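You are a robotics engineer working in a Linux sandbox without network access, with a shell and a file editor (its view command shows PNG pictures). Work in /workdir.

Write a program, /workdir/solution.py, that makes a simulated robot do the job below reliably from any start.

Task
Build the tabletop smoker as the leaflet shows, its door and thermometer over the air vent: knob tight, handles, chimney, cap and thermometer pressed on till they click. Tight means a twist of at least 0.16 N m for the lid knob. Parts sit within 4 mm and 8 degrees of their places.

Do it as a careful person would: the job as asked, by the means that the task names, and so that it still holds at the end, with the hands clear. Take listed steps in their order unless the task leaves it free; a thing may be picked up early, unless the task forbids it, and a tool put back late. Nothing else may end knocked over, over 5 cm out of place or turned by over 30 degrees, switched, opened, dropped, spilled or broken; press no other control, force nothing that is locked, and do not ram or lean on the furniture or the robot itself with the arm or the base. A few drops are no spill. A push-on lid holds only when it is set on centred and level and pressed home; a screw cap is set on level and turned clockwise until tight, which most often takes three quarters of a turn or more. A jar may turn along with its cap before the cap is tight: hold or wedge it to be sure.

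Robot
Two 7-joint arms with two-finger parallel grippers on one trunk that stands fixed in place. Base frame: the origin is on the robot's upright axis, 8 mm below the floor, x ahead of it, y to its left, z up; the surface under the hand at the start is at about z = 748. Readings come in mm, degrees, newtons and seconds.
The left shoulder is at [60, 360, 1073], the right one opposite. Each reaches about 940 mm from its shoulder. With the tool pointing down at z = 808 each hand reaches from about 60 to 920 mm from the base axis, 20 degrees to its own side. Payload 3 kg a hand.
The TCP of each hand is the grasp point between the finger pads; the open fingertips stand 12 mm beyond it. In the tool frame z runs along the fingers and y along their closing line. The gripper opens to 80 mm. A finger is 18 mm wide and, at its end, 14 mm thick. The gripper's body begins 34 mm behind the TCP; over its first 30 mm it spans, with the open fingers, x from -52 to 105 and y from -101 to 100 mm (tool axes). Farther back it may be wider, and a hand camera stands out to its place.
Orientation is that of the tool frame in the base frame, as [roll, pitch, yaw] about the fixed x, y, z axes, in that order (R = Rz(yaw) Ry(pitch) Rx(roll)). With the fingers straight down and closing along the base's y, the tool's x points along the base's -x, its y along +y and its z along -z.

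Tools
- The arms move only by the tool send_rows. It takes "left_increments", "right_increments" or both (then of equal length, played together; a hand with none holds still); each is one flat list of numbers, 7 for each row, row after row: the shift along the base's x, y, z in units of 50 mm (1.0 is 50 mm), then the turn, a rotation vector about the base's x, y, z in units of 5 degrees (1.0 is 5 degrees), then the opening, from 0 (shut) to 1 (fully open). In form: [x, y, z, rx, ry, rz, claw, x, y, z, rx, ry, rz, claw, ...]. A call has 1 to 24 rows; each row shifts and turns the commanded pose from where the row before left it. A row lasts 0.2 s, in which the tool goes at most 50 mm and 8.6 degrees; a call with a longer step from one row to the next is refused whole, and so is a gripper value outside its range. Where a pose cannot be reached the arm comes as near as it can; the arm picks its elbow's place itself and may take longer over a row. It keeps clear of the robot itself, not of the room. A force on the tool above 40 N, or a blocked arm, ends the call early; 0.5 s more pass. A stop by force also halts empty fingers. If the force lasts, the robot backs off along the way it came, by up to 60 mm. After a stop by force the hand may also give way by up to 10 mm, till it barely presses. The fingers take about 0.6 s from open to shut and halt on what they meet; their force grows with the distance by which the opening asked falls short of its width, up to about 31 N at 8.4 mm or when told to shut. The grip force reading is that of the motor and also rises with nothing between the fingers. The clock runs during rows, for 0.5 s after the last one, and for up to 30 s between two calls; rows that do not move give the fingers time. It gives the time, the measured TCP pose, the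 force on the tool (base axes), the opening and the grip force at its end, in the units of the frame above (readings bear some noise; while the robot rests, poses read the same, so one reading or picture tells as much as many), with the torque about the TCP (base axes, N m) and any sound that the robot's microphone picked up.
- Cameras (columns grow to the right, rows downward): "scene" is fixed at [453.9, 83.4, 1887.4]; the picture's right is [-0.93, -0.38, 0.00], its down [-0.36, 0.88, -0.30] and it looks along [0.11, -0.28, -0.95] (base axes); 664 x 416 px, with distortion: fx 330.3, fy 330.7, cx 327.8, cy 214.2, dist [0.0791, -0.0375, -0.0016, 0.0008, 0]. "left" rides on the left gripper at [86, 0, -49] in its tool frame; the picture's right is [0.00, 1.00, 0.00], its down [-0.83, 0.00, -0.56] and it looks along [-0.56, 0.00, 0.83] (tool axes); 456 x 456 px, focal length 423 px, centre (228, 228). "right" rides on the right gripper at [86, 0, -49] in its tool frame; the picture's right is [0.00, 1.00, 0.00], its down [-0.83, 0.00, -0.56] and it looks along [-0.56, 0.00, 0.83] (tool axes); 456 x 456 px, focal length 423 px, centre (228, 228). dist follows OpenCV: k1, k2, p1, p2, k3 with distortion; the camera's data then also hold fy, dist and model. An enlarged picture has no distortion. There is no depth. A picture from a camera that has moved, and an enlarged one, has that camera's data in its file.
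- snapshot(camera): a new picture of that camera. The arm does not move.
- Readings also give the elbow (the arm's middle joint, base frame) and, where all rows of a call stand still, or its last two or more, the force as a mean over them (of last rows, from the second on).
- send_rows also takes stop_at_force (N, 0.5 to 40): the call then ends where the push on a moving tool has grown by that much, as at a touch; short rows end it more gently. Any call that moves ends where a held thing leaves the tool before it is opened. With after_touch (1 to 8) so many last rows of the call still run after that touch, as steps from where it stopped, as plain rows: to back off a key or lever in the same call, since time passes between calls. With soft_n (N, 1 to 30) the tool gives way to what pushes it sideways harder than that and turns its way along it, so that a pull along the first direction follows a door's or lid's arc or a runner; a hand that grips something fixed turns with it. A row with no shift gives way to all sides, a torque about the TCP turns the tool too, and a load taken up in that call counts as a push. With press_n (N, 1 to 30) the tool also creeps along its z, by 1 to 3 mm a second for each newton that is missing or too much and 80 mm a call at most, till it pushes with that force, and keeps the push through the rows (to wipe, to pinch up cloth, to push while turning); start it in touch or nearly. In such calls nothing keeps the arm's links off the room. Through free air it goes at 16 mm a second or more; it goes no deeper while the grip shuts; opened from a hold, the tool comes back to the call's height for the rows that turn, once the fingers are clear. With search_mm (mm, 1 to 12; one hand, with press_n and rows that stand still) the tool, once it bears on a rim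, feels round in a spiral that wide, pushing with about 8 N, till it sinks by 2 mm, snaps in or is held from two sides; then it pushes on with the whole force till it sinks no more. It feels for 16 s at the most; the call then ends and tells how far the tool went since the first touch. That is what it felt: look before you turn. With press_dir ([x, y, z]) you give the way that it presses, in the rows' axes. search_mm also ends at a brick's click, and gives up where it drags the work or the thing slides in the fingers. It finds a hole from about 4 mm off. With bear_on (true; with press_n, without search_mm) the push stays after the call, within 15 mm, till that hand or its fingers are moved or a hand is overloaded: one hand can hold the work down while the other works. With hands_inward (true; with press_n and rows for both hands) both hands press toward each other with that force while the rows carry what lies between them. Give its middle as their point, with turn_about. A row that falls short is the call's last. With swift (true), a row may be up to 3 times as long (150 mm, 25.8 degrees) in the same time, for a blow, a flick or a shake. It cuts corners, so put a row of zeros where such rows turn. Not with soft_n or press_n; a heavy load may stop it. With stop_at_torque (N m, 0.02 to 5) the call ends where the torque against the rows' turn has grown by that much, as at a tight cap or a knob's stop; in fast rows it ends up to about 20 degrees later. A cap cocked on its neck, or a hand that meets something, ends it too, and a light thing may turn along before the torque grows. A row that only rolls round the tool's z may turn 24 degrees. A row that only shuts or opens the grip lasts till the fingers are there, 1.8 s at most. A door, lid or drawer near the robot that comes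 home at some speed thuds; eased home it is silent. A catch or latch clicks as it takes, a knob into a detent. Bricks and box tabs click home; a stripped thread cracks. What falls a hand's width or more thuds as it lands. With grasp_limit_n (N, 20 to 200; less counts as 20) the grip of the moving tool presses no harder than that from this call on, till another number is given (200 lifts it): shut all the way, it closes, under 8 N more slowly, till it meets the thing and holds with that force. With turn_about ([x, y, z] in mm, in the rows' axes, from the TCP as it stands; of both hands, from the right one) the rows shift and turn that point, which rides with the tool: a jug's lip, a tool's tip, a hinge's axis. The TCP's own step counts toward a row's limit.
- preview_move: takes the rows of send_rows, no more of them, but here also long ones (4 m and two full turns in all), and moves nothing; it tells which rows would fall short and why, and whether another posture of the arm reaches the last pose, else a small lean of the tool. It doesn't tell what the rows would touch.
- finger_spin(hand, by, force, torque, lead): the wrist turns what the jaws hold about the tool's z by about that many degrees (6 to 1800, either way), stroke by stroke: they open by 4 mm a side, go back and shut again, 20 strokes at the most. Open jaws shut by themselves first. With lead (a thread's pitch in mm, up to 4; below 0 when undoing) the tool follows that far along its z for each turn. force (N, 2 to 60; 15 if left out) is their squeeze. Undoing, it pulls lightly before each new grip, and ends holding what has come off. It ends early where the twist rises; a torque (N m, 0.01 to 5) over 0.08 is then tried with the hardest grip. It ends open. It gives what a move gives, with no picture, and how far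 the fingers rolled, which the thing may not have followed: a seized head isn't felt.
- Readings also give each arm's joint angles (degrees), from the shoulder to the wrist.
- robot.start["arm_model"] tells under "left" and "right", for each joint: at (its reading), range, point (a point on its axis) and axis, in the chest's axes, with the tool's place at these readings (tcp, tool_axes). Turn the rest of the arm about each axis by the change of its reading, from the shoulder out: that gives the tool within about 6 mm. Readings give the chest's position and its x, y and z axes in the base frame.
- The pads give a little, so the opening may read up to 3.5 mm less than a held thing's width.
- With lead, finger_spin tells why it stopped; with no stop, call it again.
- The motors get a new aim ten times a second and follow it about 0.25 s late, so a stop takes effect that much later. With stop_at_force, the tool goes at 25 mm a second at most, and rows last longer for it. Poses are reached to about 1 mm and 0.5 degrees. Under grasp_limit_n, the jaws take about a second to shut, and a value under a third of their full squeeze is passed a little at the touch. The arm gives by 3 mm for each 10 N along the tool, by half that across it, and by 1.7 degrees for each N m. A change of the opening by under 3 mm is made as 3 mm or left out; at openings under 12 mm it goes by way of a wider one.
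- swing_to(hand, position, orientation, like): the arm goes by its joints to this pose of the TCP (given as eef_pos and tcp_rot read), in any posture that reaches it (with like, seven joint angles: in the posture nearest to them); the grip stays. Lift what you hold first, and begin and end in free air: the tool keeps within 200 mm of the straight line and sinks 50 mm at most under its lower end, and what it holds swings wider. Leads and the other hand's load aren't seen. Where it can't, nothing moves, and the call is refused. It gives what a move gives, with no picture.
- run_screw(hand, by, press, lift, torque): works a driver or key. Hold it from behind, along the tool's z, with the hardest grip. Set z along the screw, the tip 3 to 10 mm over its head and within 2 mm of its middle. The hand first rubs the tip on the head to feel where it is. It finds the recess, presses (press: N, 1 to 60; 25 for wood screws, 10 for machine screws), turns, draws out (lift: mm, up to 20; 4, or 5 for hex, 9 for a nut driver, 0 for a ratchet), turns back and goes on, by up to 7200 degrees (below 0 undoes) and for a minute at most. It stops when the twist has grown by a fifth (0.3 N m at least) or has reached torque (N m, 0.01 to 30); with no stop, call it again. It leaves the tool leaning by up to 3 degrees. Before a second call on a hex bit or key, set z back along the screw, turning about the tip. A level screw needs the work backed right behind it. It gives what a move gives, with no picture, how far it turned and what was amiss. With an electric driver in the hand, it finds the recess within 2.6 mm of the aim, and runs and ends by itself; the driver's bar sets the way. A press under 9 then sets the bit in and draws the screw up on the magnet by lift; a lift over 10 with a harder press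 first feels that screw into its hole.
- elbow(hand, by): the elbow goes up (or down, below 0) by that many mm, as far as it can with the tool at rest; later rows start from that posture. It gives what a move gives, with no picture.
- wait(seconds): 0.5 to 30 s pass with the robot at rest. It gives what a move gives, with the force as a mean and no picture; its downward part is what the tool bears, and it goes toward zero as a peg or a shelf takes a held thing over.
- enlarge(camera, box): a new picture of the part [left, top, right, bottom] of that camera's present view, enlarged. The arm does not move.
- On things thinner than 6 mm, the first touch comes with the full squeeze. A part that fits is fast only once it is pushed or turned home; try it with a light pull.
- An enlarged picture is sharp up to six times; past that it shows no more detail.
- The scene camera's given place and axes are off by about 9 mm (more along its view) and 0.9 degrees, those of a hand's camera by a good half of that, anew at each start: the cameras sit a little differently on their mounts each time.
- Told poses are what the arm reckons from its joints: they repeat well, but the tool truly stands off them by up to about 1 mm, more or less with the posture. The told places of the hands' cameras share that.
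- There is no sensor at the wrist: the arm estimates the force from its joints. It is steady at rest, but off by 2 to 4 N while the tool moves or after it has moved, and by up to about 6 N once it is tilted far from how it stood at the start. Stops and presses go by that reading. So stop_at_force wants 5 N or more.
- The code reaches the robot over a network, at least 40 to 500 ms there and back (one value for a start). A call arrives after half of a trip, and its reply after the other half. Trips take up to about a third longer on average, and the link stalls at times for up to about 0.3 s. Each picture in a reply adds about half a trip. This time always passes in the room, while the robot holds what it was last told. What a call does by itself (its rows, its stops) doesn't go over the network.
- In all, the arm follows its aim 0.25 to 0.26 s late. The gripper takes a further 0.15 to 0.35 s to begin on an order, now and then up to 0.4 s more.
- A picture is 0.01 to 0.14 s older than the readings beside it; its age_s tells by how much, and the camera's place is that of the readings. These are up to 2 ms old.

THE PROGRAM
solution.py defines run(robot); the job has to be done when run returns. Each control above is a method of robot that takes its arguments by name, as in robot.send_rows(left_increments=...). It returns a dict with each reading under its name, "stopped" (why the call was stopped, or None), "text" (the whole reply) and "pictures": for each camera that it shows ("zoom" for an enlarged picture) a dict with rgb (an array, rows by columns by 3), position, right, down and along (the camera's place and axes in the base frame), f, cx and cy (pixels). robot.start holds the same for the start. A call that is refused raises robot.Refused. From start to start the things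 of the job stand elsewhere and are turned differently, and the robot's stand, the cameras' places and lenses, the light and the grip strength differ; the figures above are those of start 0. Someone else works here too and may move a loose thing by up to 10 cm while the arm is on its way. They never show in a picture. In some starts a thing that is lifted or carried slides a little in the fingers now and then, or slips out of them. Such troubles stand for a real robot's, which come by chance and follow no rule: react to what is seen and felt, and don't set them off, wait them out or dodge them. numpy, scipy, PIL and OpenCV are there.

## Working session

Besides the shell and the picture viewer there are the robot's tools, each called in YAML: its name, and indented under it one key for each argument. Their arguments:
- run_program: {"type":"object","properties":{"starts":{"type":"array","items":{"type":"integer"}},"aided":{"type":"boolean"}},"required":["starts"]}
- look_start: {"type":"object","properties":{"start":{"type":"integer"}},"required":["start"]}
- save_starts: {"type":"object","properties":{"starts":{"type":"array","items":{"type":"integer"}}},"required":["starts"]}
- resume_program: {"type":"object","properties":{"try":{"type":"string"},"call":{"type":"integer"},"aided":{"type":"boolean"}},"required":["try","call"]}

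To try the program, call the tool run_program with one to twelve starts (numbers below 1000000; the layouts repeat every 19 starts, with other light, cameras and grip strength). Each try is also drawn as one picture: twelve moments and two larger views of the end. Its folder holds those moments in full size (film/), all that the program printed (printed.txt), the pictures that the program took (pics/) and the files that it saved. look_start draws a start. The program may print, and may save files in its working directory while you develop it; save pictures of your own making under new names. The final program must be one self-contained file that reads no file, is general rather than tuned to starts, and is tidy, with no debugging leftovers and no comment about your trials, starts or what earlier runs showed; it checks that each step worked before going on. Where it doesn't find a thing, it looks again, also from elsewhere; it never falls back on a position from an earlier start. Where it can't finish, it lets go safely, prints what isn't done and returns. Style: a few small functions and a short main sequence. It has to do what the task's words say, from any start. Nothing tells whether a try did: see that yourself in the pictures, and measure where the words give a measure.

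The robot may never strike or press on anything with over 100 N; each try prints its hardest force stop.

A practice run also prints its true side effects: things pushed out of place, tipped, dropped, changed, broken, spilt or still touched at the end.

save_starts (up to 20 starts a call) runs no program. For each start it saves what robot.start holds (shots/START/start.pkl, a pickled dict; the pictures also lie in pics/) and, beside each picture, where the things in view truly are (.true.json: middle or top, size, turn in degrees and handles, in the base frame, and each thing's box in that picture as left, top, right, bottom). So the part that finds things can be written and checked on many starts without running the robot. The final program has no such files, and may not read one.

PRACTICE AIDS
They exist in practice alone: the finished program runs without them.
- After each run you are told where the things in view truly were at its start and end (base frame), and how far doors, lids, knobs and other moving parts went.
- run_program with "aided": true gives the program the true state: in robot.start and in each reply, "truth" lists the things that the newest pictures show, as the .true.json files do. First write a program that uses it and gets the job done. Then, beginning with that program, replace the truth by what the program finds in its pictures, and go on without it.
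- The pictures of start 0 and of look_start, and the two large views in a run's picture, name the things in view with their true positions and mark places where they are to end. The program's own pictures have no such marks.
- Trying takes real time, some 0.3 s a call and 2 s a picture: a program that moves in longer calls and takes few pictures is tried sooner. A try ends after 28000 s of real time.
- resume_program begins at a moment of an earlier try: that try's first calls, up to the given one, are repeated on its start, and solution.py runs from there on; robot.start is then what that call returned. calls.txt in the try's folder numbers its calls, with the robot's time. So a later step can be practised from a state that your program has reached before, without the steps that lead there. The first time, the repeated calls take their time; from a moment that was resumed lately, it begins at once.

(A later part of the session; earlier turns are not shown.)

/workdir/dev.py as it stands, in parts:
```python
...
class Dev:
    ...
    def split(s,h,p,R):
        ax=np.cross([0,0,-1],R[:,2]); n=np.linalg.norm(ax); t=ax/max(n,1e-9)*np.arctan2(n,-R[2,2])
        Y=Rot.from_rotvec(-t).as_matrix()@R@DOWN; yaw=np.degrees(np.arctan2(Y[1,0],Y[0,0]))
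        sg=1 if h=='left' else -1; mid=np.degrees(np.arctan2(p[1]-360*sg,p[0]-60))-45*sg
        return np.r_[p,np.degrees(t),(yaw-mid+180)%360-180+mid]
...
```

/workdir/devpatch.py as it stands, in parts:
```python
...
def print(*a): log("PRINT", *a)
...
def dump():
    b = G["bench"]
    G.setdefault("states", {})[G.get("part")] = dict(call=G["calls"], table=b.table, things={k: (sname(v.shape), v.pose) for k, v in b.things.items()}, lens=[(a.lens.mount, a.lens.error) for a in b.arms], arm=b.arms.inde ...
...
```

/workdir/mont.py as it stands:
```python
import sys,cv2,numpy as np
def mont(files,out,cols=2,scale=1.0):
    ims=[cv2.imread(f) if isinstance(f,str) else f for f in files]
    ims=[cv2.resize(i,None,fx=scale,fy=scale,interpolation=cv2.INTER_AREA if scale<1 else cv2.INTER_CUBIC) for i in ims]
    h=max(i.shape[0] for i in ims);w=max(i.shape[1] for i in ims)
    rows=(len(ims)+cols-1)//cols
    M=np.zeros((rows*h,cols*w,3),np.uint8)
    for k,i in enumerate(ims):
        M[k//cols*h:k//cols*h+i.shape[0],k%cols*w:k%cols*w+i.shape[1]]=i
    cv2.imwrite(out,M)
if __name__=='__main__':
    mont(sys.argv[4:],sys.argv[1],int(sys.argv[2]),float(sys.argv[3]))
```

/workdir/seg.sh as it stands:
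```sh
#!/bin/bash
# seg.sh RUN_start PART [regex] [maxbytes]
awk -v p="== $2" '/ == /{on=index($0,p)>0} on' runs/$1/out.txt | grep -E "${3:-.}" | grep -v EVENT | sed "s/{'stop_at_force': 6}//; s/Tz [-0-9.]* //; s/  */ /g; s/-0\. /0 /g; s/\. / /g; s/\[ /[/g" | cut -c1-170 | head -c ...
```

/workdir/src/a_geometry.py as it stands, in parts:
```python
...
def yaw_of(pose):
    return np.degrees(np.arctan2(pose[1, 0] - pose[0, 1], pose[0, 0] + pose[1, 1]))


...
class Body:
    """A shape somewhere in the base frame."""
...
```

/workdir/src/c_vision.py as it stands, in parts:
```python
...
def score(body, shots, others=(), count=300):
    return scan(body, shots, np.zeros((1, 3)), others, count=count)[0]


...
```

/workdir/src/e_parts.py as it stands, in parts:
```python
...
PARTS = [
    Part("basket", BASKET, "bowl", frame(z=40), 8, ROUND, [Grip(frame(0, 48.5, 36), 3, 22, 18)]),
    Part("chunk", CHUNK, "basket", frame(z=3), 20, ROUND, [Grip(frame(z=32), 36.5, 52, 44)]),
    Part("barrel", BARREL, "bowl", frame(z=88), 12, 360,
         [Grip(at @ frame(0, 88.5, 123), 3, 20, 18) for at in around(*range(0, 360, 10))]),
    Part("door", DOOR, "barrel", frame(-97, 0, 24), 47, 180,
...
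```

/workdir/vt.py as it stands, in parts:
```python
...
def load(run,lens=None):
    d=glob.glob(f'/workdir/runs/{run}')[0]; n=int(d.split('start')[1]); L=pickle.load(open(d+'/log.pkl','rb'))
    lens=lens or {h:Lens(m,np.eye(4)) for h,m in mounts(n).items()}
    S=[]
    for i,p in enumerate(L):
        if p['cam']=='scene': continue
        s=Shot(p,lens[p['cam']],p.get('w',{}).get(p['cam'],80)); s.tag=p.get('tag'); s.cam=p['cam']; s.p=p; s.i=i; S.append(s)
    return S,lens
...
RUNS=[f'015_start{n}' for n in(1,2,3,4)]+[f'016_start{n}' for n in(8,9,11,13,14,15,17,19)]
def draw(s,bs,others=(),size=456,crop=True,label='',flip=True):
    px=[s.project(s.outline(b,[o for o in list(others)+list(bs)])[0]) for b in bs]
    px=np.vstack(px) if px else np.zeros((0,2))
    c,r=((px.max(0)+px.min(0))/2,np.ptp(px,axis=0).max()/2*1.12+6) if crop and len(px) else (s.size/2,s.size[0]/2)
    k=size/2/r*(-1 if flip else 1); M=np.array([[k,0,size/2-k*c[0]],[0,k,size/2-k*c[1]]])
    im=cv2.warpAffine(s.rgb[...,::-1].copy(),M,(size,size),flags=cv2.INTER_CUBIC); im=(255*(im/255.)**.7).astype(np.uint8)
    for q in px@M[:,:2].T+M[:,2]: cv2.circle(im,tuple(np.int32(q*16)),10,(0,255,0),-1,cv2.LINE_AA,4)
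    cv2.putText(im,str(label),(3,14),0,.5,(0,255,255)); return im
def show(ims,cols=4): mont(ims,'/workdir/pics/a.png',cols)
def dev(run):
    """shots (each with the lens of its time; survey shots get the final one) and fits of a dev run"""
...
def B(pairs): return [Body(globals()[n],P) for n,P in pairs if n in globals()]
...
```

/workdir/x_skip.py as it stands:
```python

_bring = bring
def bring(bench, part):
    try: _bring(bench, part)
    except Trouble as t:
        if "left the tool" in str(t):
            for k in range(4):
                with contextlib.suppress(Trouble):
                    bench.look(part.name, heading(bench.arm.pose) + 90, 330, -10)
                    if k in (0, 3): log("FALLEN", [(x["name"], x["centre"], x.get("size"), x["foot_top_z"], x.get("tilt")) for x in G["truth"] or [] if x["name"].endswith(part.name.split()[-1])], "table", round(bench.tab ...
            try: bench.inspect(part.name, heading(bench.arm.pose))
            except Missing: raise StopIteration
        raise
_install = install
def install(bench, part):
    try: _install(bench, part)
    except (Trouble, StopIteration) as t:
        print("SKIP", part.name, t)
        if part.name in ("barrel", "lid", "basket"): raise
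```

```bash
cd /workdir && export OMP_NUM_THREADS=1 OPENBLAS_NUM_THREADS=1 && cat > lu.py <<'E'
"""lu.py RUNS PART [which=0] [size] [cols] : line_up overlays (chosen in-hand pose red, planned hold cyan, host green)"""
from vt import *
runs=sorted(sum((glob.glob(f'runs/{r}*') for r in sys.argv[1].split(',')),[])); part=sys.argv[2]; A=sys.argv[3:]+[None]*3
which,size,cols=int(A[0] or 0),int(A[1] or 380),int(A[2] or 4); ims=[]
for d in runs:
    S,D=dev(d[5:]); F=[(k,f) for k,f in enumerate(D['fits']) if f['part']==part and f['who']=='line_up']
    if not F: continue
    (k,f),(_,g),(_,h)=[F[i:i+3] for i in range(0,len(F),3)][which]; s=S[f['shots'][0]]
    b=Body(globals()[f['shape']],f['before']); host=Body(globals()[h['shape']],h['pose'])
    ims.append(draw(s,[b,host],[o for o in B(f['others']) if o.shape is not host.shape],size,False,f'{d[14:]} #{k}'))
show(ims,cols)
E
python3 lu.py 020 barrel 0
```

```text
(no output)
```

View /workdir/pics/a.png

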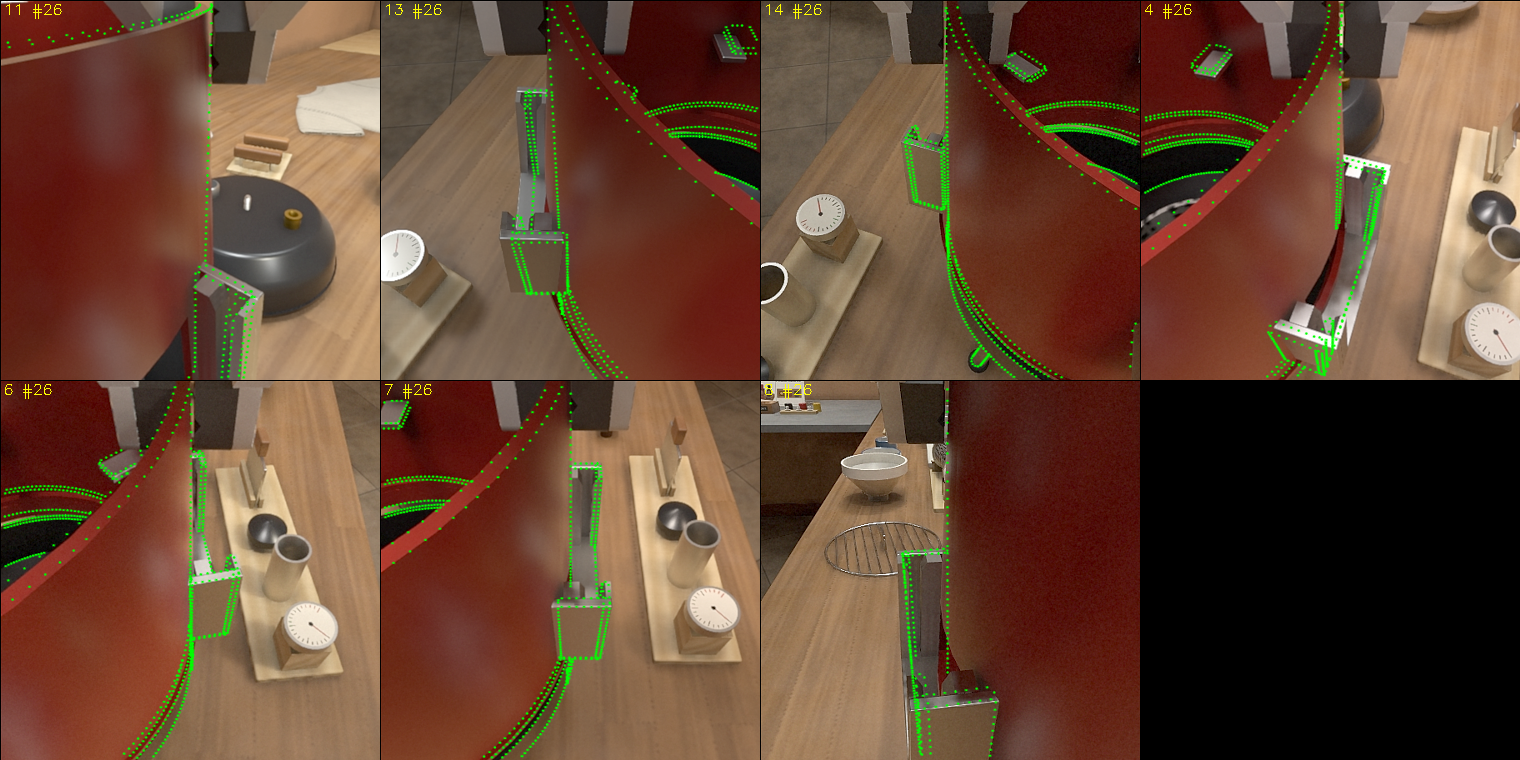

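```bash
cd /workdir && ./seg.sh 020_start7 "left handle" "HOLD|feel insert|choose|PRINT|take w| IN " 38000 | cut -d' ' -f2- | uniq | head -c 2600; echo; echo ....;  ./seg.sh 020_start8 thermo "HOLD|feel insert|choose|PRINT|take w| IN |press_till|is_seated" 2600; echo; echo ....; ./seg.sh 020_start14 door "." 2500
```

```text
choose_grasp right grip 5 tilt 18 j3 29.9
take w 15.4
line_up HOLD left handle [9.2 -0.3 1.5 -0.5 -4.3 -0.6]
feel insert off [0.5 0.6 13.4]
line_up HOLD left handle [9.2 -0.3 1.5 -0.5 -4.3 -0.6]
feel insert off [-0.4 0.5 13.4]
line_up HOLD left handle [9.2 -0.3 1.5 -0.5 -4.3 -0.6]
feel insert off [0.4 0 13.3]
line_up HOLD left handle [9.2 -0.3 1.5 -0.5 -4.3 -0.6]
feel insert off [0.9 0.3 13 ]
line_up HOLD left handle [9.2 -0.3 1.5 -0.5 -4.3 -0.6]
feel insert off [0.4 0 12.5]
line_up HOLD left handle [9.2 -0.3 1.5 -0.5 -4.3 -0.6]
feel insert off [0.2 0.5 12.1]
line_up HOLD left handle [9.2 -0.3 1.5 -0.5 -4.3 -0.6]
feel insert off [0.3 -0.3 12.3]
line_up HOLD left handle [9.2 -0.3 1.5 -0.5 -4.3 -0.6]
feel insert off [0.3 0.1 11.8]
line_up HOLD left handle [9.2 -0.3 1.5 -0.5 -4.3 -0.6]
feel insert off [0.1 -0.2 11.2]
line_up HOLD left handle [9.2 -0.3 1.5 -0.5 -4.3 -0.6]
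feel insert off [-0.4 0.4 11 ]
line_up HOLD left handle [9.2 -0.3 1.5 -0.5 -4.3 -0.6]
feel insert off [0.5 0.3 10.8]
line_up HOLD left handle [9.2 -0.3 1.5 -0.5 -4.3 -0.6]
feel insert off [0 0.4 10.8]
line_up HOLD left handle [9.2 -0.3 1.5 -0.5 -4.3 -0.6]
feel insert off [0 -0.6 10.7]
PRINT left handle: the left handle does not go into its seat
choose_grasp right grip 2 tilt 12 j3 14.6
take w 15.2
line_up HOLD left handle [0 0 0 0 0 0.]
line_up HOLD left handle [0 0 0 0 0 -0.]
feel insert off [0.4 0 3.9]
insert IN left handle [0.6 -0.3 2.1 -0.2 -0.3 -0.1]

....
1836|1101 is_seated False [-129 -44 -231.1 0 -0.3 -14.6]
1836|1101 choose_grasp right grip 0 tilt 6 j3 15.8
1870|1119 take w 35.1
1876|1122 line_up HOLD thermometer [4.9 5 2 5.1 -4.9 0 ]
1885|1130 line_up HOLD thermometer [4.9 5 2 5.1 -4.9 0 ]
1890|1134 feel insert off [0.5 -0.2 42.1]
1896|1140 line_up HOLD thermometer [4.9 5 2 5.1 -4.9 0 ]
1903|1146 feel insert off [0.1 -0.2 42.3]
1909|1152 line_up HOLD thermometer [4.3 4.5 2.2 4.1 -4.1 0 ]
1918|1158 feel insert off [0.3 -0.1 29.5]
1918|1158 insert IN thermometer [-0.8 1 27.5 0 -0.1 -0.3]
1920|1159  bring/press_till_click/stay r {'press_n': 12} [660.8 -237.2 1061.4] F [1.5 1 12.6] w 35.1
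1922|1160  bring/press_till_click/stay r {'press_n': 18} [661.5 -237 1061.2] F [3.5 2.2 18.7] w 35.1
1925|1161  bring/press_till_click/stay r {'press_n': 24} [662.9 -236.1 1059.6] F [6.3 4.5 22.9] w 35.1
1928|1162  bring/press_till_click/stay r {'press_n': 30} [661.4 -236.1 1024.6] F [4 5.4 14.3] w 34.7
1930|1163  bring/press_till_click/stay r {'press_n': 30} [661.4 -236 1024.5] F [0.1 3.9 28.9] w 34.7
1933|1164  bring/press_till_click/stay r {'press_n': 30} [661.4 -236.1 1024.5] F [0 3.7 29 ] w 34.7
1951|1174  push_home/press_till_click/stay r {'press_n': 12} [662.1 -238.3 1059.3] F [0.5 1.6 11.7] w 0.0
1953|1175  push_home/press_till_click/stay r {'press_n': 18} [662.1 -238.3 1059.3] F [-0.5 1.2 17.1] w 0.0
1955|1176  push_home/press_till_click/stay r {'press_n': 24} [662.1 -238.3 1059.2] F [-2 0.5 24 ] w 0.0
1958|1177  push_home/press_till_click/stay r {'press_n': 30} [662.1 -238.3 1059.1] F [-4.4 0 30.8] w 0.0
1960|1178  push_home/press_till_click/stay r {'press_n': 30} [662.1 -238.3 1059.2] F [-3.7 0.1 29.1] w 0.0
1962|1179  push_home/press_till_click/stay r {'press_n': 30} [662.1 -238.3 1059.1] F [-4.2 0 30.8] w 0.0
1966|1181 PRINT thermometer: the thermometer did not click
1966|1181 is_seated True [0 0 0 0 0 -0.]
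1974|1185  push_home/press_till_click/stay r {'press_n': 12} [662.3 -238.5 1059.4] F [-3.2 0.4 12.6] w 0.0
1977|1186  push_home/press_till_click/stay r {'press_n': 18} [662.3 -238.5 1059.3] F [-4.3 0.2 17.9] w 0.0
1979|1187  push_home/press_till_click/stay r {'press_n': 24} [662.1 -238.6 1059.2] F [-4.4 0.4 23.1] w 0.0
1982|1188  push_home/press_till_click/stay r {'press_n': 30} [662.3 -238.5 1059.2] F [-7.2 -1.6 30.3] w 0.0
1984|1189  push_home/press_till_click/stay r {'press_n': 30} [662.3 -238.5 1059.2] F [-7.1 -1.4 30.2] w 0.0
1986|1190  push_home/press_till_click/stay r {'press_n': 30} [662.4 -238.5 1059.2] F [-7 -1.5 30.2] w 0.0
1990|1192 PRINT thermometer: the thermometer did not click
1990|1192 i
....
285|164 == door real 1024 cpu 210
285|164 is_seated False [-87.1 -222.9 -102 -0.1 -0.1 0.2]
285|164 choose_grasp left grip 0 tilt 24 j3 -4.9
302|169 fit#34 locate BARREL [34] [0.1 -0.3 -0.2 0.1 0 -0.2] at [678.4 -285.8 829.8 -28.1] score [0.44]
307|172 fit#35 locate DOOR [35] [-0.4 0.1 0 0 0 0.7] at [415.1 -389.6 751.8 -27 ] score [0.15]
312|175 fit#36 locate DOOR [35, 36] [0 0.1 0.7 0.8 -0.2 -0.1] at [412.6 -394.5 752.5 -27.1] score [0.13, 0.11]
317|179  reach/feel/follow l [406 -392.6 817.5] F [-0.1 1.9 2.1] w 38.4
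317|179 feel reach off [-0.5 -0.3 0.3]
321|183  take/jaws/stay l {} [406.4 -392 817.3] F [0.6 1.3 2.7] w 23.5
323|184 take w 23.5
330|188 fit#37 line_up DOOR [37] [-0.5 -0.3 0 0.6 4.9 0.3] at [588.5 -237.9 973.6 -28.4] score [0.27]
330|188 fit#38 line_up DOOR [37] [-0.5 -0.2 0.5 0.7 0.5 0.3] at [588.6 -237.8 973.7 -28.6] score [0.42]
330|188 fit#39 line_up BARREL [34, 37] [0 0.1 0.3 0 0 0.1] at [678.4 -285.7 830 -28.1] score [0.43, 0.4]
330|188 line_up HOLD door [-5.1 -0.1 0.5 0.1 -2.4 -0.7]
338|192  reach/feel/follow l [594.6 -239.7 973.6] F [0.8 1.8 2.7] w 23.5
338|192 feel reach off [0.2 1.2 0.2]
340|195 fit#40 line_up DOOR [38] [0.1 -0.1 0 0.1 0.2 -0.2] at [592.6 -240.3 909 -28.1] score [0.43]
340|195 fit#41 line_up DOOR [38] [-0.2 0 -1.5 -0.1 -0.9 -0.2] at [592.4 -240.1 909.3 -28 ] score [0.43]
340|195 fit#42 line_up BARREL [34, 38] [0 -0.2 0 0 0.1 0.1] at [678.3 -285.9 830 -28 ] score [0.43, 0.4]
340|195 line_up HOLD door [-5.1 -0.1 0.5 0.1 -2.4 -0.7]
341|196  reach/feel/follow l [593.6 -241.2 973.4] F [2 1.3 2.3] w 23.5 stopped in row 1 
341|196 feel reach off [-0.8 0 3.8]
345|200  insert/feel/follow l [594.8 -241 973.3] F [-0.7 2.1 0.2] w 23.5 stopped in row 3 
346|201  insert/feel/follow l [594.5 -240.2 973.2] F [0.5 1.9 0.9] w 23.5 stopped in row 3 
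346|201 feel insert off [0.1 1 56.6]
347|202  reach/feel/follow l [594.2 -241.2 973.4] F [0.3 1.7 -1.2] w 23.5
347|202 feel reach off [-0.2 0 -0.2]
348|204 fit#43 line_up DOOR [39] [0 0.1 0 0.1 0.1 -0.3] at [592.5 -240.5 909.1 -28 ] score [0.42]
348|204 fit#44 line_up DOOR [39] [-0.3 -0.3 0.9 -0.1 2 -0.3] at [592 -240.5 909.5 -27.8] score [0.42]
348|204 fit#45 line_up BARREL [34, 39] [0.3 -0.1 -0.2 0 -0.1 0.3] at [678.6 -286.2 829.8 -27.7] score [0.42, 0.34]
348|204 line_up HOLD door [-5.1 -0.1 0.5 0.1 -2.4 -0.7]
350|205  reach/feel/follow l [595.1 -241.5 973.3] F [0.1 2 0.1] w 23.5 stopped in row 1 
351|206  reach/feel/follow l [595 -241.5 973.3] F [0 2.2 0.3] w 23.5 stopped in row 1 
35
```

```bash
cd /workdir && export OMP_NUM_THREADS=1 OPENBLAS_NUM_THREADS=1 && ./seg.sh 020_start14 door "." 25000 | sed -n '31,52p' | cut -c1-140; python3 - <<'E'
from vt import *
ims=[]
for r,part,ks in (('020_start7','left handle',(0,1)),('020_start8','thermometer',(0,1,3)),('020_start14','door',(1,))):
    S,D=dev(r); F=[f for f in D['fits'] if f['part']==part and f['who']=='line_up']
    for k in ks:
        f,g,h=F[3*k:3*k+3]; s=S[f['shots'][0]]; print(r,s.p['q'])
        b=Body(globals()[f['shape']],f['before']); host=Body(globals()[h['shape']],h['pose'])
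        ims.append(draw(s,[b,host],[o for o in B(f['others']) if o.shape is not host.shape],500,False,f'{r} {k}'))
show(ims,3)
E
```

```text
348|204 line_up HOLD door [-5.1 -0.1 0.5 0.1 -2.4 -0.7]
350|205  reach/feel/follow l [595.1 -241.5 973.3] F [0.1 2 0.1] w 23.5 stopped in row 1 
351|206  reach/feel/follow l [595 -241.5 973.3] F [0 2.2 0.3] w 23.5 stopped in row 1 
351|206 feel reach off [-0.6 0.4 4.1]
366|212  put_back/feel/follow l [413.7 -396.7 831.3] F [0.9 1.3 0.5] w 23.5 stopped in row 17
367|213  put_back/feel/follow l [413.7 -396.7 831.3] F [0.2 0.9 1.8] w 23.5 stopped in row 4 
367|213 feel put_back off [0.1 -1 16.5]
368|214  let_go/jaws/stay l {} [413.5 -396.7 831.3] F [1.2 0.3 0.7] w 32.6
370|215 PRINT door: something is in the way of the left hand
370|215 is_seated False [-88.1 -219.6 -101.2 0.7 -0.2 0.5]
370|215 choose_grasp left grip 0 tilt 24 j3 -5.2
376|218 fit#46 locate BARREL [40] [-0.3 -0.2 -0.1 0.1 0 -0.2] at [679.7 -286.7 829.7 -27.9] score [0.44]
381|221 fit#47 locate DOOR [41] [-0.1 1.7 0 0 0 -0.9] at [415.8 -388 752.5 -28.1] score [0.17]
387|224 fit#48 locate DOOR [41, 42] [0.4 -0.6 0.5 -0.5 0.4 0.4] at [412.8 -393.2 753 -27.6] score [0.15, 0.11]
392|228  reach/feel/follow l [407 -391.6 817.3] F [-0.8 2.1 1 ] w 37.7
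392|228 feel reach off [-0.4 -0.9 -0.5]
396|232  take/jaws/stay l {} [407.1 -390.8 817.4] F [-0.3 1.1 0.8] w 0.0
398|233  let_go/jaws/stay l {} [407.1 -390.8 817.4] F [-0.4 1.1 0.8] w 32.0
400|234 PRINT door: the fingers did not close on the door
400|234 is_seated False [-89 -219.2 -100.5 0.1 0.2 0.3]
400|234 choose_grasp left grip 0 tilt 24 j3 -17.6
406|237 fit#49 locate BARREL [43] [-0.1 0.1 0.1 0 0 0 ] at [679.7 -286.5 829.8 -27.9] score [0.44]
020_start7 [16.3, 30.9, 20.0, 90.1, -23.0, 46.0, 35.0]
020_start7 [15.7, 33.0, 20.5, 90.1, -20.9, 47.2, 33.4]
020_start8 [-9.4, 8.0, 21.5, 107.5, -1.6, 59.5, -13.0]
020_start8 [-8.0, 12.3, 21.3, 101.5, -5.1, 68.4, -10.6]
020_start8 [-7.9, 11.9, 20.9, 102.1, -4.3, 67.7, -10.9]
020_start14 [52.7, 42.6, -4.5, 76.5, -7.8, 41.2, 27.6]
```

View /workdir/pics/a.png

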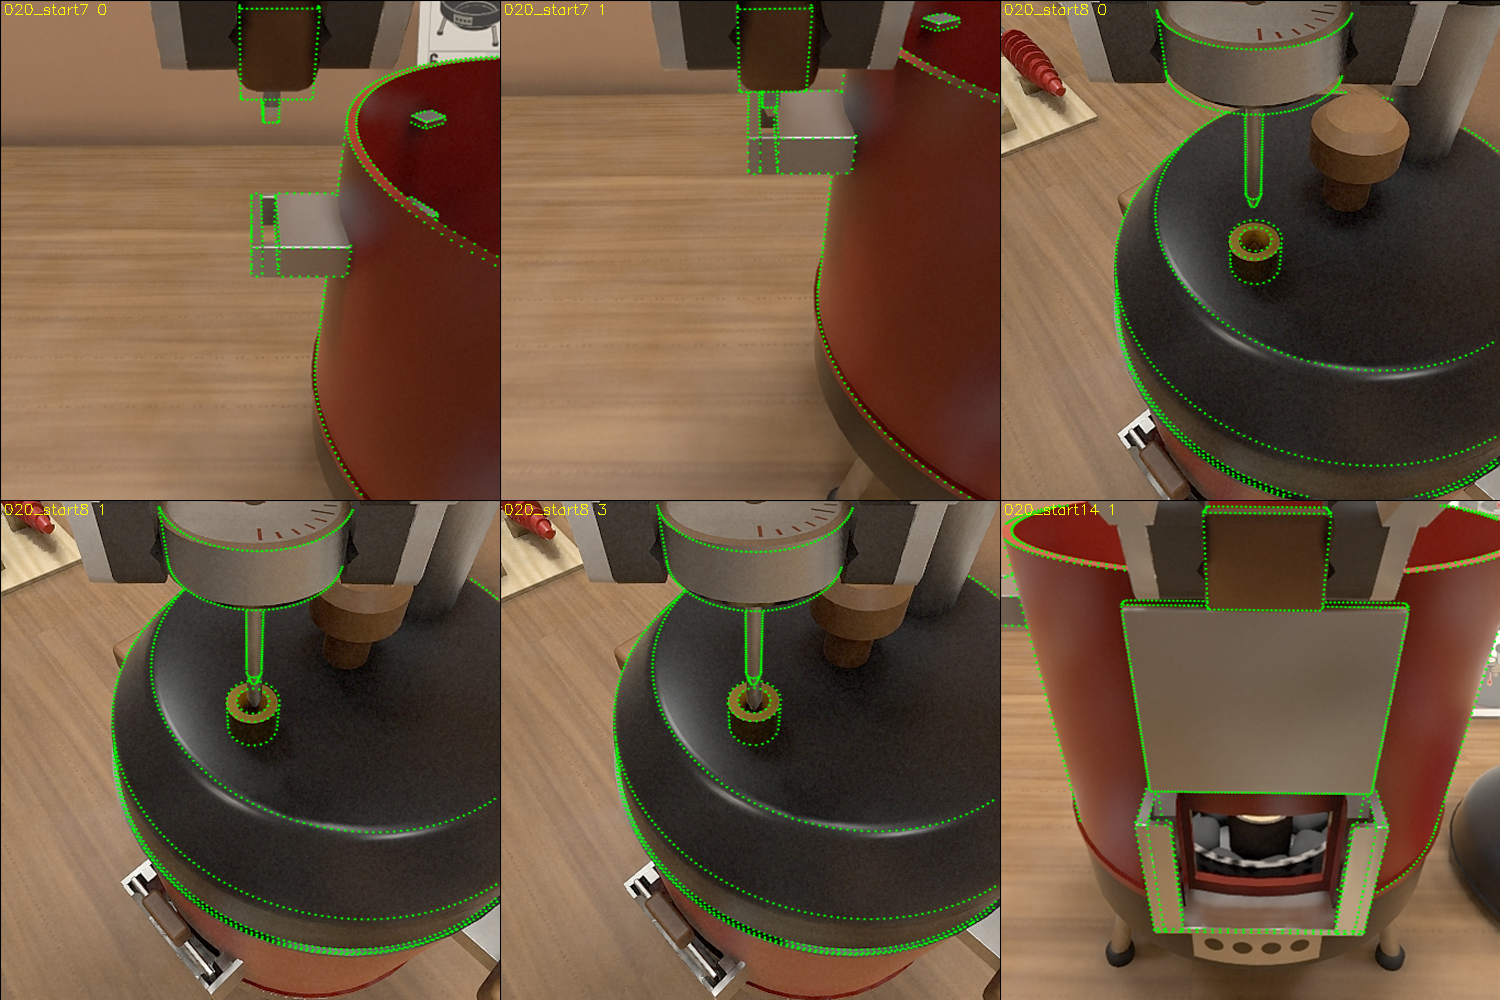

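```bash
cd /workdir && export OMP_NUM_THREADS=1 OPENBLAS_NUM_THREADS=1 && cat > tk.py <<'E'
"""tk.py RUNS PARTS size cols [most]: overlays of the fit before the first take"""
from vt import *
runs=sorted(sum((glob.glob(f'runs/{r}*') for r in sys.argv[1].split(',')),[]))[:int((sys.argv+[99])[5])]; ims=[]
for d in runs:
    S,D=dev(d[5:])
    for part in sys.argv[2].split(','):
        for k,f in [(k,f) for k,f in enumerate(D['fits']) if f['part']==part and f['who']=='locate' and len(f['shots'])>=2][:1]:
            b=Body(globals()[f['shape']],f['pose']); o=B(f['others'])
            for i in f['shots']: ims.append(draw(S[i],[b],o,int(sys.argv[3]),True,f'{d[14:]} #{k} {score(b,[S[i]],o):.2f}'))
show(ims,int(sys.argv[4]))
E
python3 tk.py 020 door 260 6 6
```

```text
(no output)
```

View /workdir/pics/a.png

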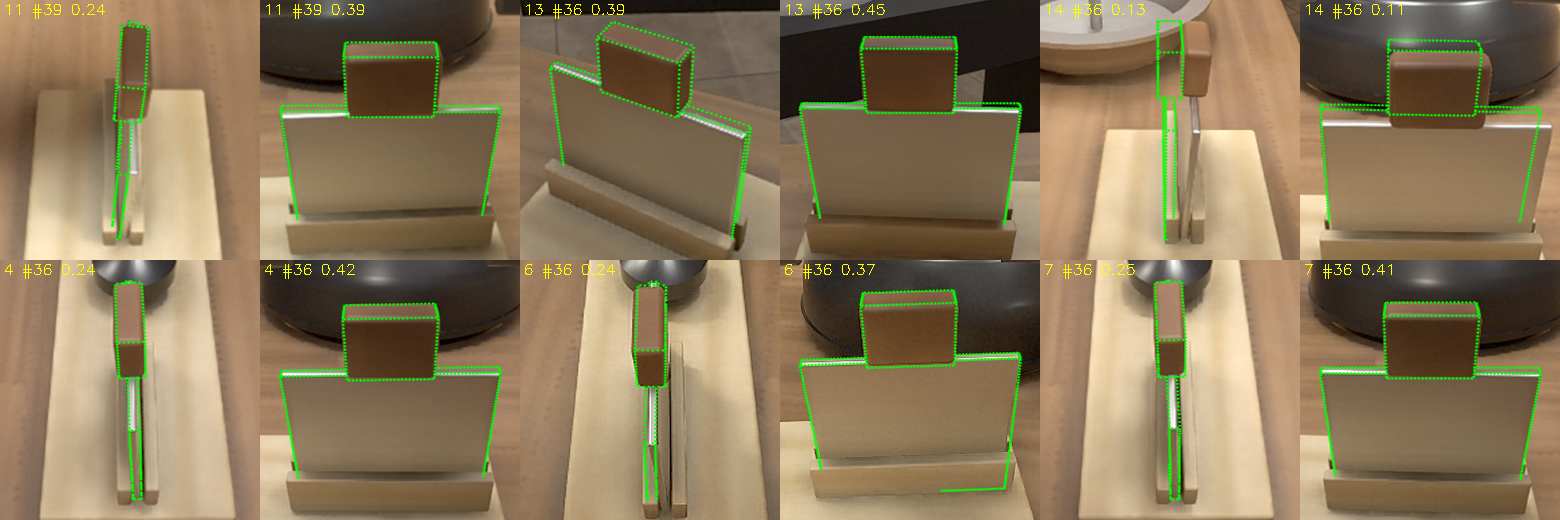

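```bash
cd /workdir && export OMP_NUM_THREADS=1 OPENBLAS_NUM_THREADS=1 && for s in 4 6 7 11 13 14; do echo "# $s $(./seg.sh 020_start$s thermo " IN |press_till|FALLEN" | sed -E 's/.*(bring|push_home)\/press.*press_n.: ([0-9]+)\} \[[^ ]+ [^ ]+ ([0-9.]+) ?\] F \[([^]]*)\].*/\1 \2N z\3 (\4);/; s/bring //; s/^[0-9|]* *//' | tr '\n' ' ')"; done; ./seg.sh 020_start4 knob "turn_knob| IN " | cut -c1-200; cat > mv.py <<'E'
"""mv.py RUN: things whose true place changed between shots before their turn or while not held"""
import sys,glob,pickle,numpy as np
for d in sum((sorted(glob.glob(f'runs/{r}*')) for r in sys.argv[1:]),[]):
    try: D=pickle.load(open(d+'/dev.pkl','rb'))
    except OSError: continue
    last={}
    for i,p in enumerate(D['shots']):
        for x in p['truth'] or []:
            n=x['name']; c=np.array(x['centre'])
            if n in('side handle','leaflet'): continue
            if n in last and np.linalg.norm(c-last[n][0])>8 and abs(c[2]-last[n][0][2])<14 and c[2]<p['table']+75: print(d[5:],n,last[n][1],'->',i,p['tag'],c-last[n][0],'yaw',x['yaw']-last[n][2],'tilt',x.get('tilt'))
            last[n]=c,f"{i} {p['tag']}",x['yaw']
E
python3 mv.py 017 018 020
```

```text
# 4 insert IN thermometer [0.7 0.9 20.8 0.3 0.2 -0.2] N z1040.8 (0.2 0.8 10.8); N z1038.9 (-1.3 -0.4 17.3); N z1024 (2.4 2.9 16 ); 
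# 6 FALLEN [('lid thermometer', [566.0, -113.0, 780.0], [36.0, 36.0, 52.0], [753.0, 808.0], 4)] table 744.4 was [566.8 -113.2 780 ] FALLEN [('lid thermometer', [566.0, -113.0, 780.0], [36.0, 36.0, 52.0], [753.0, 808.0], 4)] table 744.4 was [566.8 -113.2 780 ] insert IN thermometer [-0.1 -0.1 22.2 -0.3 0 -0.2] N z1053.2 (-1.6 1.4 10.3); N z1051.4 (-3.7 0.4 17.7); N z1048.5 (-3.3 0.7 19.2); N z1034.4 (-2.2 1 25.2); 
# 7 insert IN thermometer [0.3 0 19 -0.1 0.2 0.3] N z1059.4 (-0.9 -3.4 11.4); N z1058.2 (1.9 -1.3 16.5); N z1043.2 (2.3 -1.4 17.6); 
# 11 insert IN thermometer [-0.4 -0.4 20.5 0.2 0.2 0.1] N z1052.3 (-4.7 -0.7 11.6); N z1051.6 (-6.7 -1.6 17 ); N z1050.8 (-5.6 -1 23.2); N z1033.2 (-9.5 -4.9 27.3); 
# 13 insert IN thermometer [0.3 0.8 21.4 0.1 -0.3 0.2] N z1047.4 (1.2 -0.2 8.3); N z1044.8 (-1.2 -0.4 18.4); N z1036 (0.6 1.1 17.2); N z1024.8 (-0.9 0.7 28.4); 
# 14 insert IN thermometer [0.2 -0.2 17.3 0 0.1 -0.1] N z1049.3 (-2.8 -2.6 10.5); N z1046.1 (-3.1 -3.4 14.5); N z1032.4 (-2.7 -2.6 21.3); 
870|515 insert IN knob [0.2 -0.4 4 0.2 -0.1 -0.1]
891|525  turn_knob/jaws/stay l {} [749.4 32.7 1027 ] F [0.2 2.1 -0.6] w 29.4
893|526  tighten/turn_knob/stay l {'press_n': 20, 'bear_on': True} [749.4 32.7 1026.9] F [-2.6 3.8 18.3] w 29.4
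897|527  install/tighten/turn_knob l {'stop_at_torque': 0.35, 'press_n': 20, 'bear_on': True} [749.9 32.4 1026.7] F [0.8 0.2 1 ] w 29.4 stopped in row 11 (left hand): the
898|528  tighten/turn_knob/stay l {'press_n': 2} [749.9 32.4 1026.7] F [1.2 0.2 2.6] w 29.4
900|529  turn_knob/jaws/stay l {} [749.5 32.5 1025.5] F [-0.2 0.7 0.5] w 42.4
900|529 turn_knob 27.993914813581114
017_start3 smoker barrel 27 barrel:inspect/look -> 28 barrel:bring/take [-52. -16.   0.] yaw 0.0 tilt 0
018_start0 smoker barrel 27 barrel:inspect/look -> 28 barrel:bring/take [ 21. -67.   0.] yaw 0.0 tilt 0Traceback (most recent call last):
  File "/workdir/mv.py", line 12, in <module>
    last[n]=c,f"{i} {p['tag']}",x['yaw']
                                ~^^^^^^^
KeyError: 'yaw'
```

```bash
cd /workdir && sed -i "s/x\['yaw'\]/x.get('yaw',0)/g" mv.py && python3 mv.py 018 020 | head -c 3000; for s in 6 7 8 11 13 14; do echo "# $s $(grep -E "  turn_knob " runs/020_start$s/out.txt | awk '{printf "%.0f ",$3}') $(grep -E "fit#.*LID" runs/020_start$s/out.txt | sed -E 's/.*at \[[^]]* ([-0-9.]+) *\] score.*/\1/' | tr '\n' ' ')"; done;  ./seg.sh 020_start11 knob "stop_at_torque" | sed 's/install.*True}//' | tail -8
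```

```text
018_start0 smoker barrel 27 barrel:inspect/look -> 28 barrel:bring/take [ 21. -67.   0.] yaw 0.0 tilt 0
018_start2 smoker barrel 14 basket:inspect/look -> 15 basket:inspect/look [78. 28.  0.] yaw 0.0 tilt 0
020_start11 water pan 54 pan:inspect/look -> 55 pan:bring/take [71. 20.  0.] yaw 0.0 tilt 0
# 6 0 0 0 0 0 42 6  18.2 18.2 29.8 28.6 28.6 28.6 28.6 29.6 28.5 28.4 28.8 28.7 29.2 28.7 28.7 28.9 28.9 28.7 29.1 29.1 
# 7 0 0 0 0 0 29  22.3 22.5 11.1 10.9 11.2 10.9 11.4 11.5 11.3 11.3 12.8 13. 13. 13.3 13.4 13.3 13.3 13.1 13.2 
# 8 0 109 0 0 0 239 5  -16.5 -16.4 -19.9 -20.2 -20. -20.8 -19.4 -19.7 -19.5 -19.4 -20.1 -20.4 -20.2 -20.1 -19.5 -19.5 -19.6 -19.7 -19.7 -19.9 
# 11 0 0 0 0 0 31  -21. -20.9 -22.5 -22.2 -21.6 -22. -23.6 -25.5 -26. -26. -27.3 -26.9 -26.2 -22.6 -20.6 -20.8 -20.1 -21. -20.7 -20.4 -20.3 
# 13 0 0 0 0 0 33  -23.4 -23.5 -0.2 0.1 -0.3 0.4 -0.1 0. 0.1 0.1 0.6 0.6 0.4 0.4 0.6 -0. 0.2 0.3 1.7 
# 14 0 0 0 0 0 44 2  -22.5 -22.8 -27.4 -27.1 -26.7 -26.7 -27.2 -26.8 -27.1 -27.4 -28.1 -27.3 -27.2 -27.2 -25.6 -26.5 -26.4 -26.7 -26.7 
1029|561   [700 -159.6 1032.4] F [-2.2 -6.7 19.7] w 30.0
1030|562   [699.9 -159.6 1032.4] F [0.7 -6.1 19 ] w 30.0
1053|572   [698.6 -158.1 1033.4] F [-8.4 -4.9 19.6] w 29.7
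1059|573   [699 -157.9 1032.9] F [-3.7 -3.2 21.9] w 29.7
1065|574   [699.4 -158.6 1032.6] F [-1.7 -6.1 19.1] w 29.7
1070|575   [699.1 -159 1032 ] F [-6.8 -6.1 20.6] w 29.7
1071|576   [699.1 -159 1031.9] F [-6.2 -6.9 22.1] w 29.7
1092|586   [698.9 -158.5 1033.9] F [-2.5 0.2 1.8] w 28.9 stopped in row 12 (right hand
```

```bash
cd /workdir && export OMP_NUM_THREADS=1 OPENBLAS_NUM_THREADS=1 && python3 - <<'E'
from vt import *
S,D=dev('020_start11'); ims=[]
for k,f in enumerate(D['fits']):
    if f['shape'] in('LID',) or f['shape']=='BARREL' and f['part']=='barrel' and f['who']=='locate':
        t=[x for x in D['shots'][f['shots'][-1]]['truth'] if x['name']=='smoker '+f['shape'].lower()]
        print(k,f['part'],f['who'],f['shots'],f['pose'][:3,3].round(1),round(yaw_of(f['pose']),1),[(x['centre'][:2],x['yaw']+90) for x in t])
E
```

```text
24 barrel locate [29] [893.7  27.7 740.3] -13.7 [([888.0, 29.0], -14.0)]
25 barrel locate [29, 30] [893.6  28.  740.4] -13.8 [([888.0, 29.0], -14.0)]
35 barrel locate [34] [ 698.4 -158.3  828.8] -24.1 [([694.0, -156.0], -24.0)]
97 lid locate [72] [ 613.7 -375.2  738.7] -21.0 [([613.0, -375.0], -21.0)]
98 lid locate [72, 73] [ 613.5 -374.5  739.6] -20.9 [([613.0, -375.0], -21.0)]
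99 lid line_up [74] [ 697.6 -160.1  972.4] -22.5 [([698.0, -160.0], -22.0)]
100 lid line_up [74] [ 698.4 -159.2  971.9] -22.2 [([698.0, -160.0], -22.0)]
102 lid line_up [75] [ 699.  -161.4  967.5] -21.6 [([699.0, -160.0], -22.0)]
103 lid line_up [75] [ 698.9 -160.8  967. ] -22.0 [([699.0, -160.0], -22.0)]
105 lid locate [76] [ 699.  -159.9  952.4] -23.6 [([699.0, -159.0], -27.0)]
107 knob locate [77] [ 698.6 -158.4  952.5] -25.5 [([699.0, -159.0], -27.0)]
112 knob line_up [77, 80] [ 698.5 -158.7  952.4] -26.0 [([699.0, -159.0], -27.0)]
115 knob line_up [77, 81] [ 698.5 -158.8  952.5] -26.0 [([699.0, -159.0], -27.0)]
117 knob locate [82] [ 699.5 -158.7  952.7] -27.3 [([700.0, -158.0], -16.0)]
118 chimney locate [83] [ 699.6 -158.5  952.7] -26.9 [([700.0, -158.0], -16.0)]
123 chimney line_up [83, 86] [ 699.8 -158.8  952.5] -26.2 [([700.0, -158.0], -16.0)]
126 chimney line_up [83, 87] [ 700.  -159.1  952.3] -22.6 [([700.0, -158.0], -16.0)]
129 chimney line_up [83, 88] [ 700.  -159.   952.5] -20.6 [([700.0, -158.0], -16.0)]
132 chimney line_up [83, 89] [ 700.2 -159.3  952.5] -20.8 [([700.0, -158.0], -16.0)]
134 chimney locate [90] [ 700.1 -160.   952.6] -20.1 [([700.0, -160.0], -17.0)]
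146 thermometer locate [97] [ 700.3 -160.6  952.6] -21.0 [([700.0, -160.0], -17.0)]
151 thermometer line_up [97, 100] [ 699.9 -160.3  952.6] -20.7 [([700.0, -160.0], -17.0)]
154 thermometer line_up [97, 101] [ 699.7 -160.1  952.5] -20.4 [([700.0, -160.0], -17.0)]
156 thermometer locate [102] [ 699.7 -158.5  952.8] -20.3 [([700.0, -158.0], -18.0)]
```

```bash
cd /workdir
grep -n "def posture" -A28 dev.py | head -50; python3 -c "
import pickle
print(pickle.load(open('shots/0/start.pkl','rb'))['arm_model']['right'])" | head -c 1500
```

```text
60:def posture(h,p,R):
61-    sg=1 if h=='left' else -1; S=np.array([60,360*sg,1073.]); z=R[:,2]; F=np.array(p)-207*z-S
62-    fore=F*[1,1,0]
63-    for _ in range(12):
64-        u=fore-(fore@z)*z; u/=np.linalg.norm(u); W=F-88*u; D=np.linalg.norm(W)
65-        el=np.arcsin(W[2]/D)+np.arccos(np.clip((326.6**2+D*D-392.8**2)/(2*326.6*D),-1,1)); az=np.arctan2(W[1],W[0])
66-        out=np.array([np.cos(az),np.sin(az),0]); E=326.6*(out*np.cos(el)+[0,0,np.sin(el)])
67-        e2=np.arctan2((W-E)[2],(W-E)@out)-np.radians(12.1); fore=out*np.cos(e2)+[0,0,np.sin(e2)]
68-        if fore@u<0: fore=-fore
69-    fore=out*np.cos(e2)+[0,0,np.sin(e2)]; side=np.cross([0,0,1],out); a6=np.cross(u,z)
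70-    q2=90-np.degrees(el)-14.6; q4=90-q2-np.degrees(e2)
71-    ang=lambda a,b,n: np.degrees(np.arctan2(np.cross(a,b)@n,a@b))
72-    return np.array([-sg*np.degrees(az),q2,0,q4,-sg*ang(side,a6,fore),90+ang(fore,u,a6),(-sg*ang(u,-R[:,0],z)+225)%360-225]).round(1),round(D)
{'at': [-0.8, -37.03, -0.03, 151.54, 0.0, 65.47, -0.82], 'range': [[-164.0, 164.0], [-99.0, 99.0], [-164.0, 164.0], [6.0, 174.0], [-164.0, 164.0], [-33.0, 179.0], [-209.0, 119.0]], 'point': [[60.0, -360.0, 0.0], [60.0, -360.0, 0.0], [-130.3, -357.3, 252.3], [-64.4, -358.3, 302.0], [319.2, -363.8, 217.8], [319.2, -363.8, 217.8], [407.2, -365.0, 110.8]], 'axis': [[0.0, 0.0, 1.0], [0.014, 0.9999, 0.0], [-0.6022, 0.0084, 0.7983], [0.0143, 0.9999, 0.0003], [0.9098, -0.0129, -0.4148], [0.0143, 0.9999, 0.0002], [0.0004, 0.0002, -1.0]], 'slides': [False, False, False, False, False, False, False], 'tcp': [407.2, -365.0, 10.8], 'tool_axes': [[-1.0, 0.0001, -0.0004], [0.0001, 1.0, 0.0002], [0.0004, 0.0002, -1.0]]}
```

```bash
cd /workdir
cat > solution.py <<'E'
import pickle
def run(robot):
    a = robot.snapshot(camera="left")["pictures"]["left"]
    out = [a]
    for box in ([152, 152, 304, 304], [40, 250, 190, 400], [300.5, 20.2, 400.5, 120.2]):
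        try:
            r = robot.enlarge(camera="left", box=box); out.append(r["pictures"]["zoom"]); print(list(r), r["text"][:200])
        except robot.Refused as e: print("refused", e)
    for p in out: print({k: (v.shape if k == "rgb" else v) for k, v in p.items()})
    pickle.dump(out, open("z.pkl", "wb"))
E
```

```text
(no output)
```

resume_program:
  try: "020_start4"
  call: 7
  aided: true

```text
start 4: the program ran to its end; ended at 16 s after 4 calls; force stops 0; side effects: none; picture: runs/021_start4/film.png
truly, at the start (base frame, mm): fire bowl middle [753.0, 32.0, 782.0], turned -81.0 degrees; charcoal basket middle [554.0, 167.0, 754.0], turned -86.0 degrees; hickory chunk middle [517.0, 25.0, 751.0], turned 19.0 degrees; smoker barrel middle [724.0, 286.0, 799.0], turned -81.0 degrees; fire door middle [597.0, -219.0, 777.0], turned -81.0 degrees; water pan middle [764.0, -495.0, 765.0], turned 131.0 degrees; cooking grate middle [545.0, 388.0, 746.0], turned -71.0 degrees; smoker lid middle [806.0, -187.0, 768.0], turned -81.0 degrees; side handle middle [870.0, -324.0, 755.0], turned -68.0 degrees; side handle middle [889.0, -370.0, 755.0], turned -68.0 degrees; chimney middle [577.0, -88.0, 773.0], turned -81.0 degrees; chimney cap middle [586.0, -144.0, 757.0], turned -81.0 degrees; lid thermometer middle [568.0, -28.0, 769.0], turned -81.0 degrees; parts stand middle [584.0, -132.0, 756.0], turned -81.0 degrees; skin spout middle [639.0, 594.0, 783.0], turned 88.0 degrees; hopper middle [493.0, 587.0, 770.0], turned -81.0 degrees
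truly, at the end (base frame, mm): fire bowl middle [753.0, 32.0, 782.0], turned -81.0 degrees; charcoal basket middle [554.0, 167.0, 754.0], turned -86.0 degrees; hickory chunk middle [517.0, 25.0, 751.0], turned 19.0 degrees; smoker barrel middle [724.0, 286.0, 799.0], turned -81.0 degrees; fire door middle [597.0, -219.0, 777.0], turned -81.0 degrees; water pan middle [764.0, -495.0, 765.0], turned 131.0 degrees; cooking grate middle [545.0, 388.0, 746.0], turned -71.0 degrees; smoker lid middle [806.0, -187.0, 768.0], turned -81.0 degrees; side handle middle [870.0, -324.0, 755.0], turned -68.0 degrees; side handle middle [889.0, -370.0, 755.0], turned -68.0 degrees; chimney middle [577.0, -88.0, 773.0], turned -81.0 degrees; chimney cap middle [586.0, -144.0, 757.0], turned -81.0 degrees; lid thermometer middle [568.0, -28.0, 769.0], turned -81.0 degrees
['stopped', 'text', '3.00 times; it has an f, cx and cy of its own', 'truth', 'pictures'] 3.00 times; it has an f, cx and cy of its own
['stopped', 'text', '3.04 times; it has an f, cx and cy of its own', 'truth', 'pictures'] 3.04 times; it has an f, cx and cy of its own
['stopped', 'text', '4.56 times; it has an f, cx and cy of its own', 'truth', 'pictures'] 4.56 times; it has an f, cx and cy of its own
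{'position': array([ 338.1,  320.1, 1254.3]), 'right': array([0.0019, 1.    , 0.0019]), 'down': array([ 0.8654, -0.0026,  0.5011]), 'along': array([ 5.012e-01,  7.000e-04, -8.654e-01]), 'f': 422.8, 'cx': 228.0, 'cy': 228.0, 'age_s': 0.083, 'rgb': (456, 456, 3)}
{'position': array([ 338. ,  320.1, 1254.3]), 'right': array([0.0019, 1.    , 0.0019]), 'down': array([ 0.8654, -0.0026,  0.5012]), 'along': array([ 5.012e-01,  7.000e-04, -8.654e-01]), 'f': 1268.4, 'cx': 228.0, 'cy': 228.0, 'age_s': 0.094, 'rgb': (456, 456, 3)}
{'position': array([ 338. ,  320.1, 1254.3]), 'right': array([0.0019, 1.    , 0.0019]), 'down': array([ 0.8654, -0.0026,  0.5012]), 'along': array([ 5.012e-01,  7.000e-04, -8.654e-01]), 'f': 1285.3, 'cx': 571.5, 'cy': -66.9, 'age_s': 0.091, 'rgb': (456, 456, 3)}
{'position': array([ 338. ,  320.1, 1254.3]), 'right': array([0.0019, 1.    , 0.0019]), 'down': array([ 0.8654, -0.0026,  0.5012]), 'along': array([ 5.012e-01,  7.000e-04, -8.654e-01]), 'f': 1928.0, 'cx': -330.6, 'cy': 947.6, 'age_s': 0.088, 'rgb': (456, 456, 3)}
```

```bash
cd /workdir && python3 - <<'E'
import pickle,cv2,numpy as np
P=pickle.load(open('runs/021_start4/z.pkl','rb')); a=P[0]; ims=[]
for p in P[1:]:
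    k=p['f']/a['f']; M=np.array([[k,0,p['cx']-.5-k*(a['cx']-.5)],[0,k,p['cy']-.5-k*(a['cy']-.5)]])
    w=cv2.warpAffine(a['rgb'],M,(456,456),flags=cv2.INTER_CUBIC)
    g=lambda x: np.float32(cv2.cvtColor(x,cv2.COLOR_RGB2GRAY))
    print(cv2.findTransformECC(g(w),g(p['rgb']),np.eye(2,3,dtype=np.float32),cv2.MOTION_TRANSLATION)[1][:,2]); ims.append(np.vstack([w,p['rgb']]))
cv2.imwrite('pics/a.png',cv2.resize(np.hstack(ims[1:])[...,::-1],None,fx=.7,fy=.7,interpolation=cv2.INTER_AREA))
E
```

```text
[0.10330477 0.4142738 ]
[0.10854068 0.07056284]
[0.6421618  0.11928486]
```

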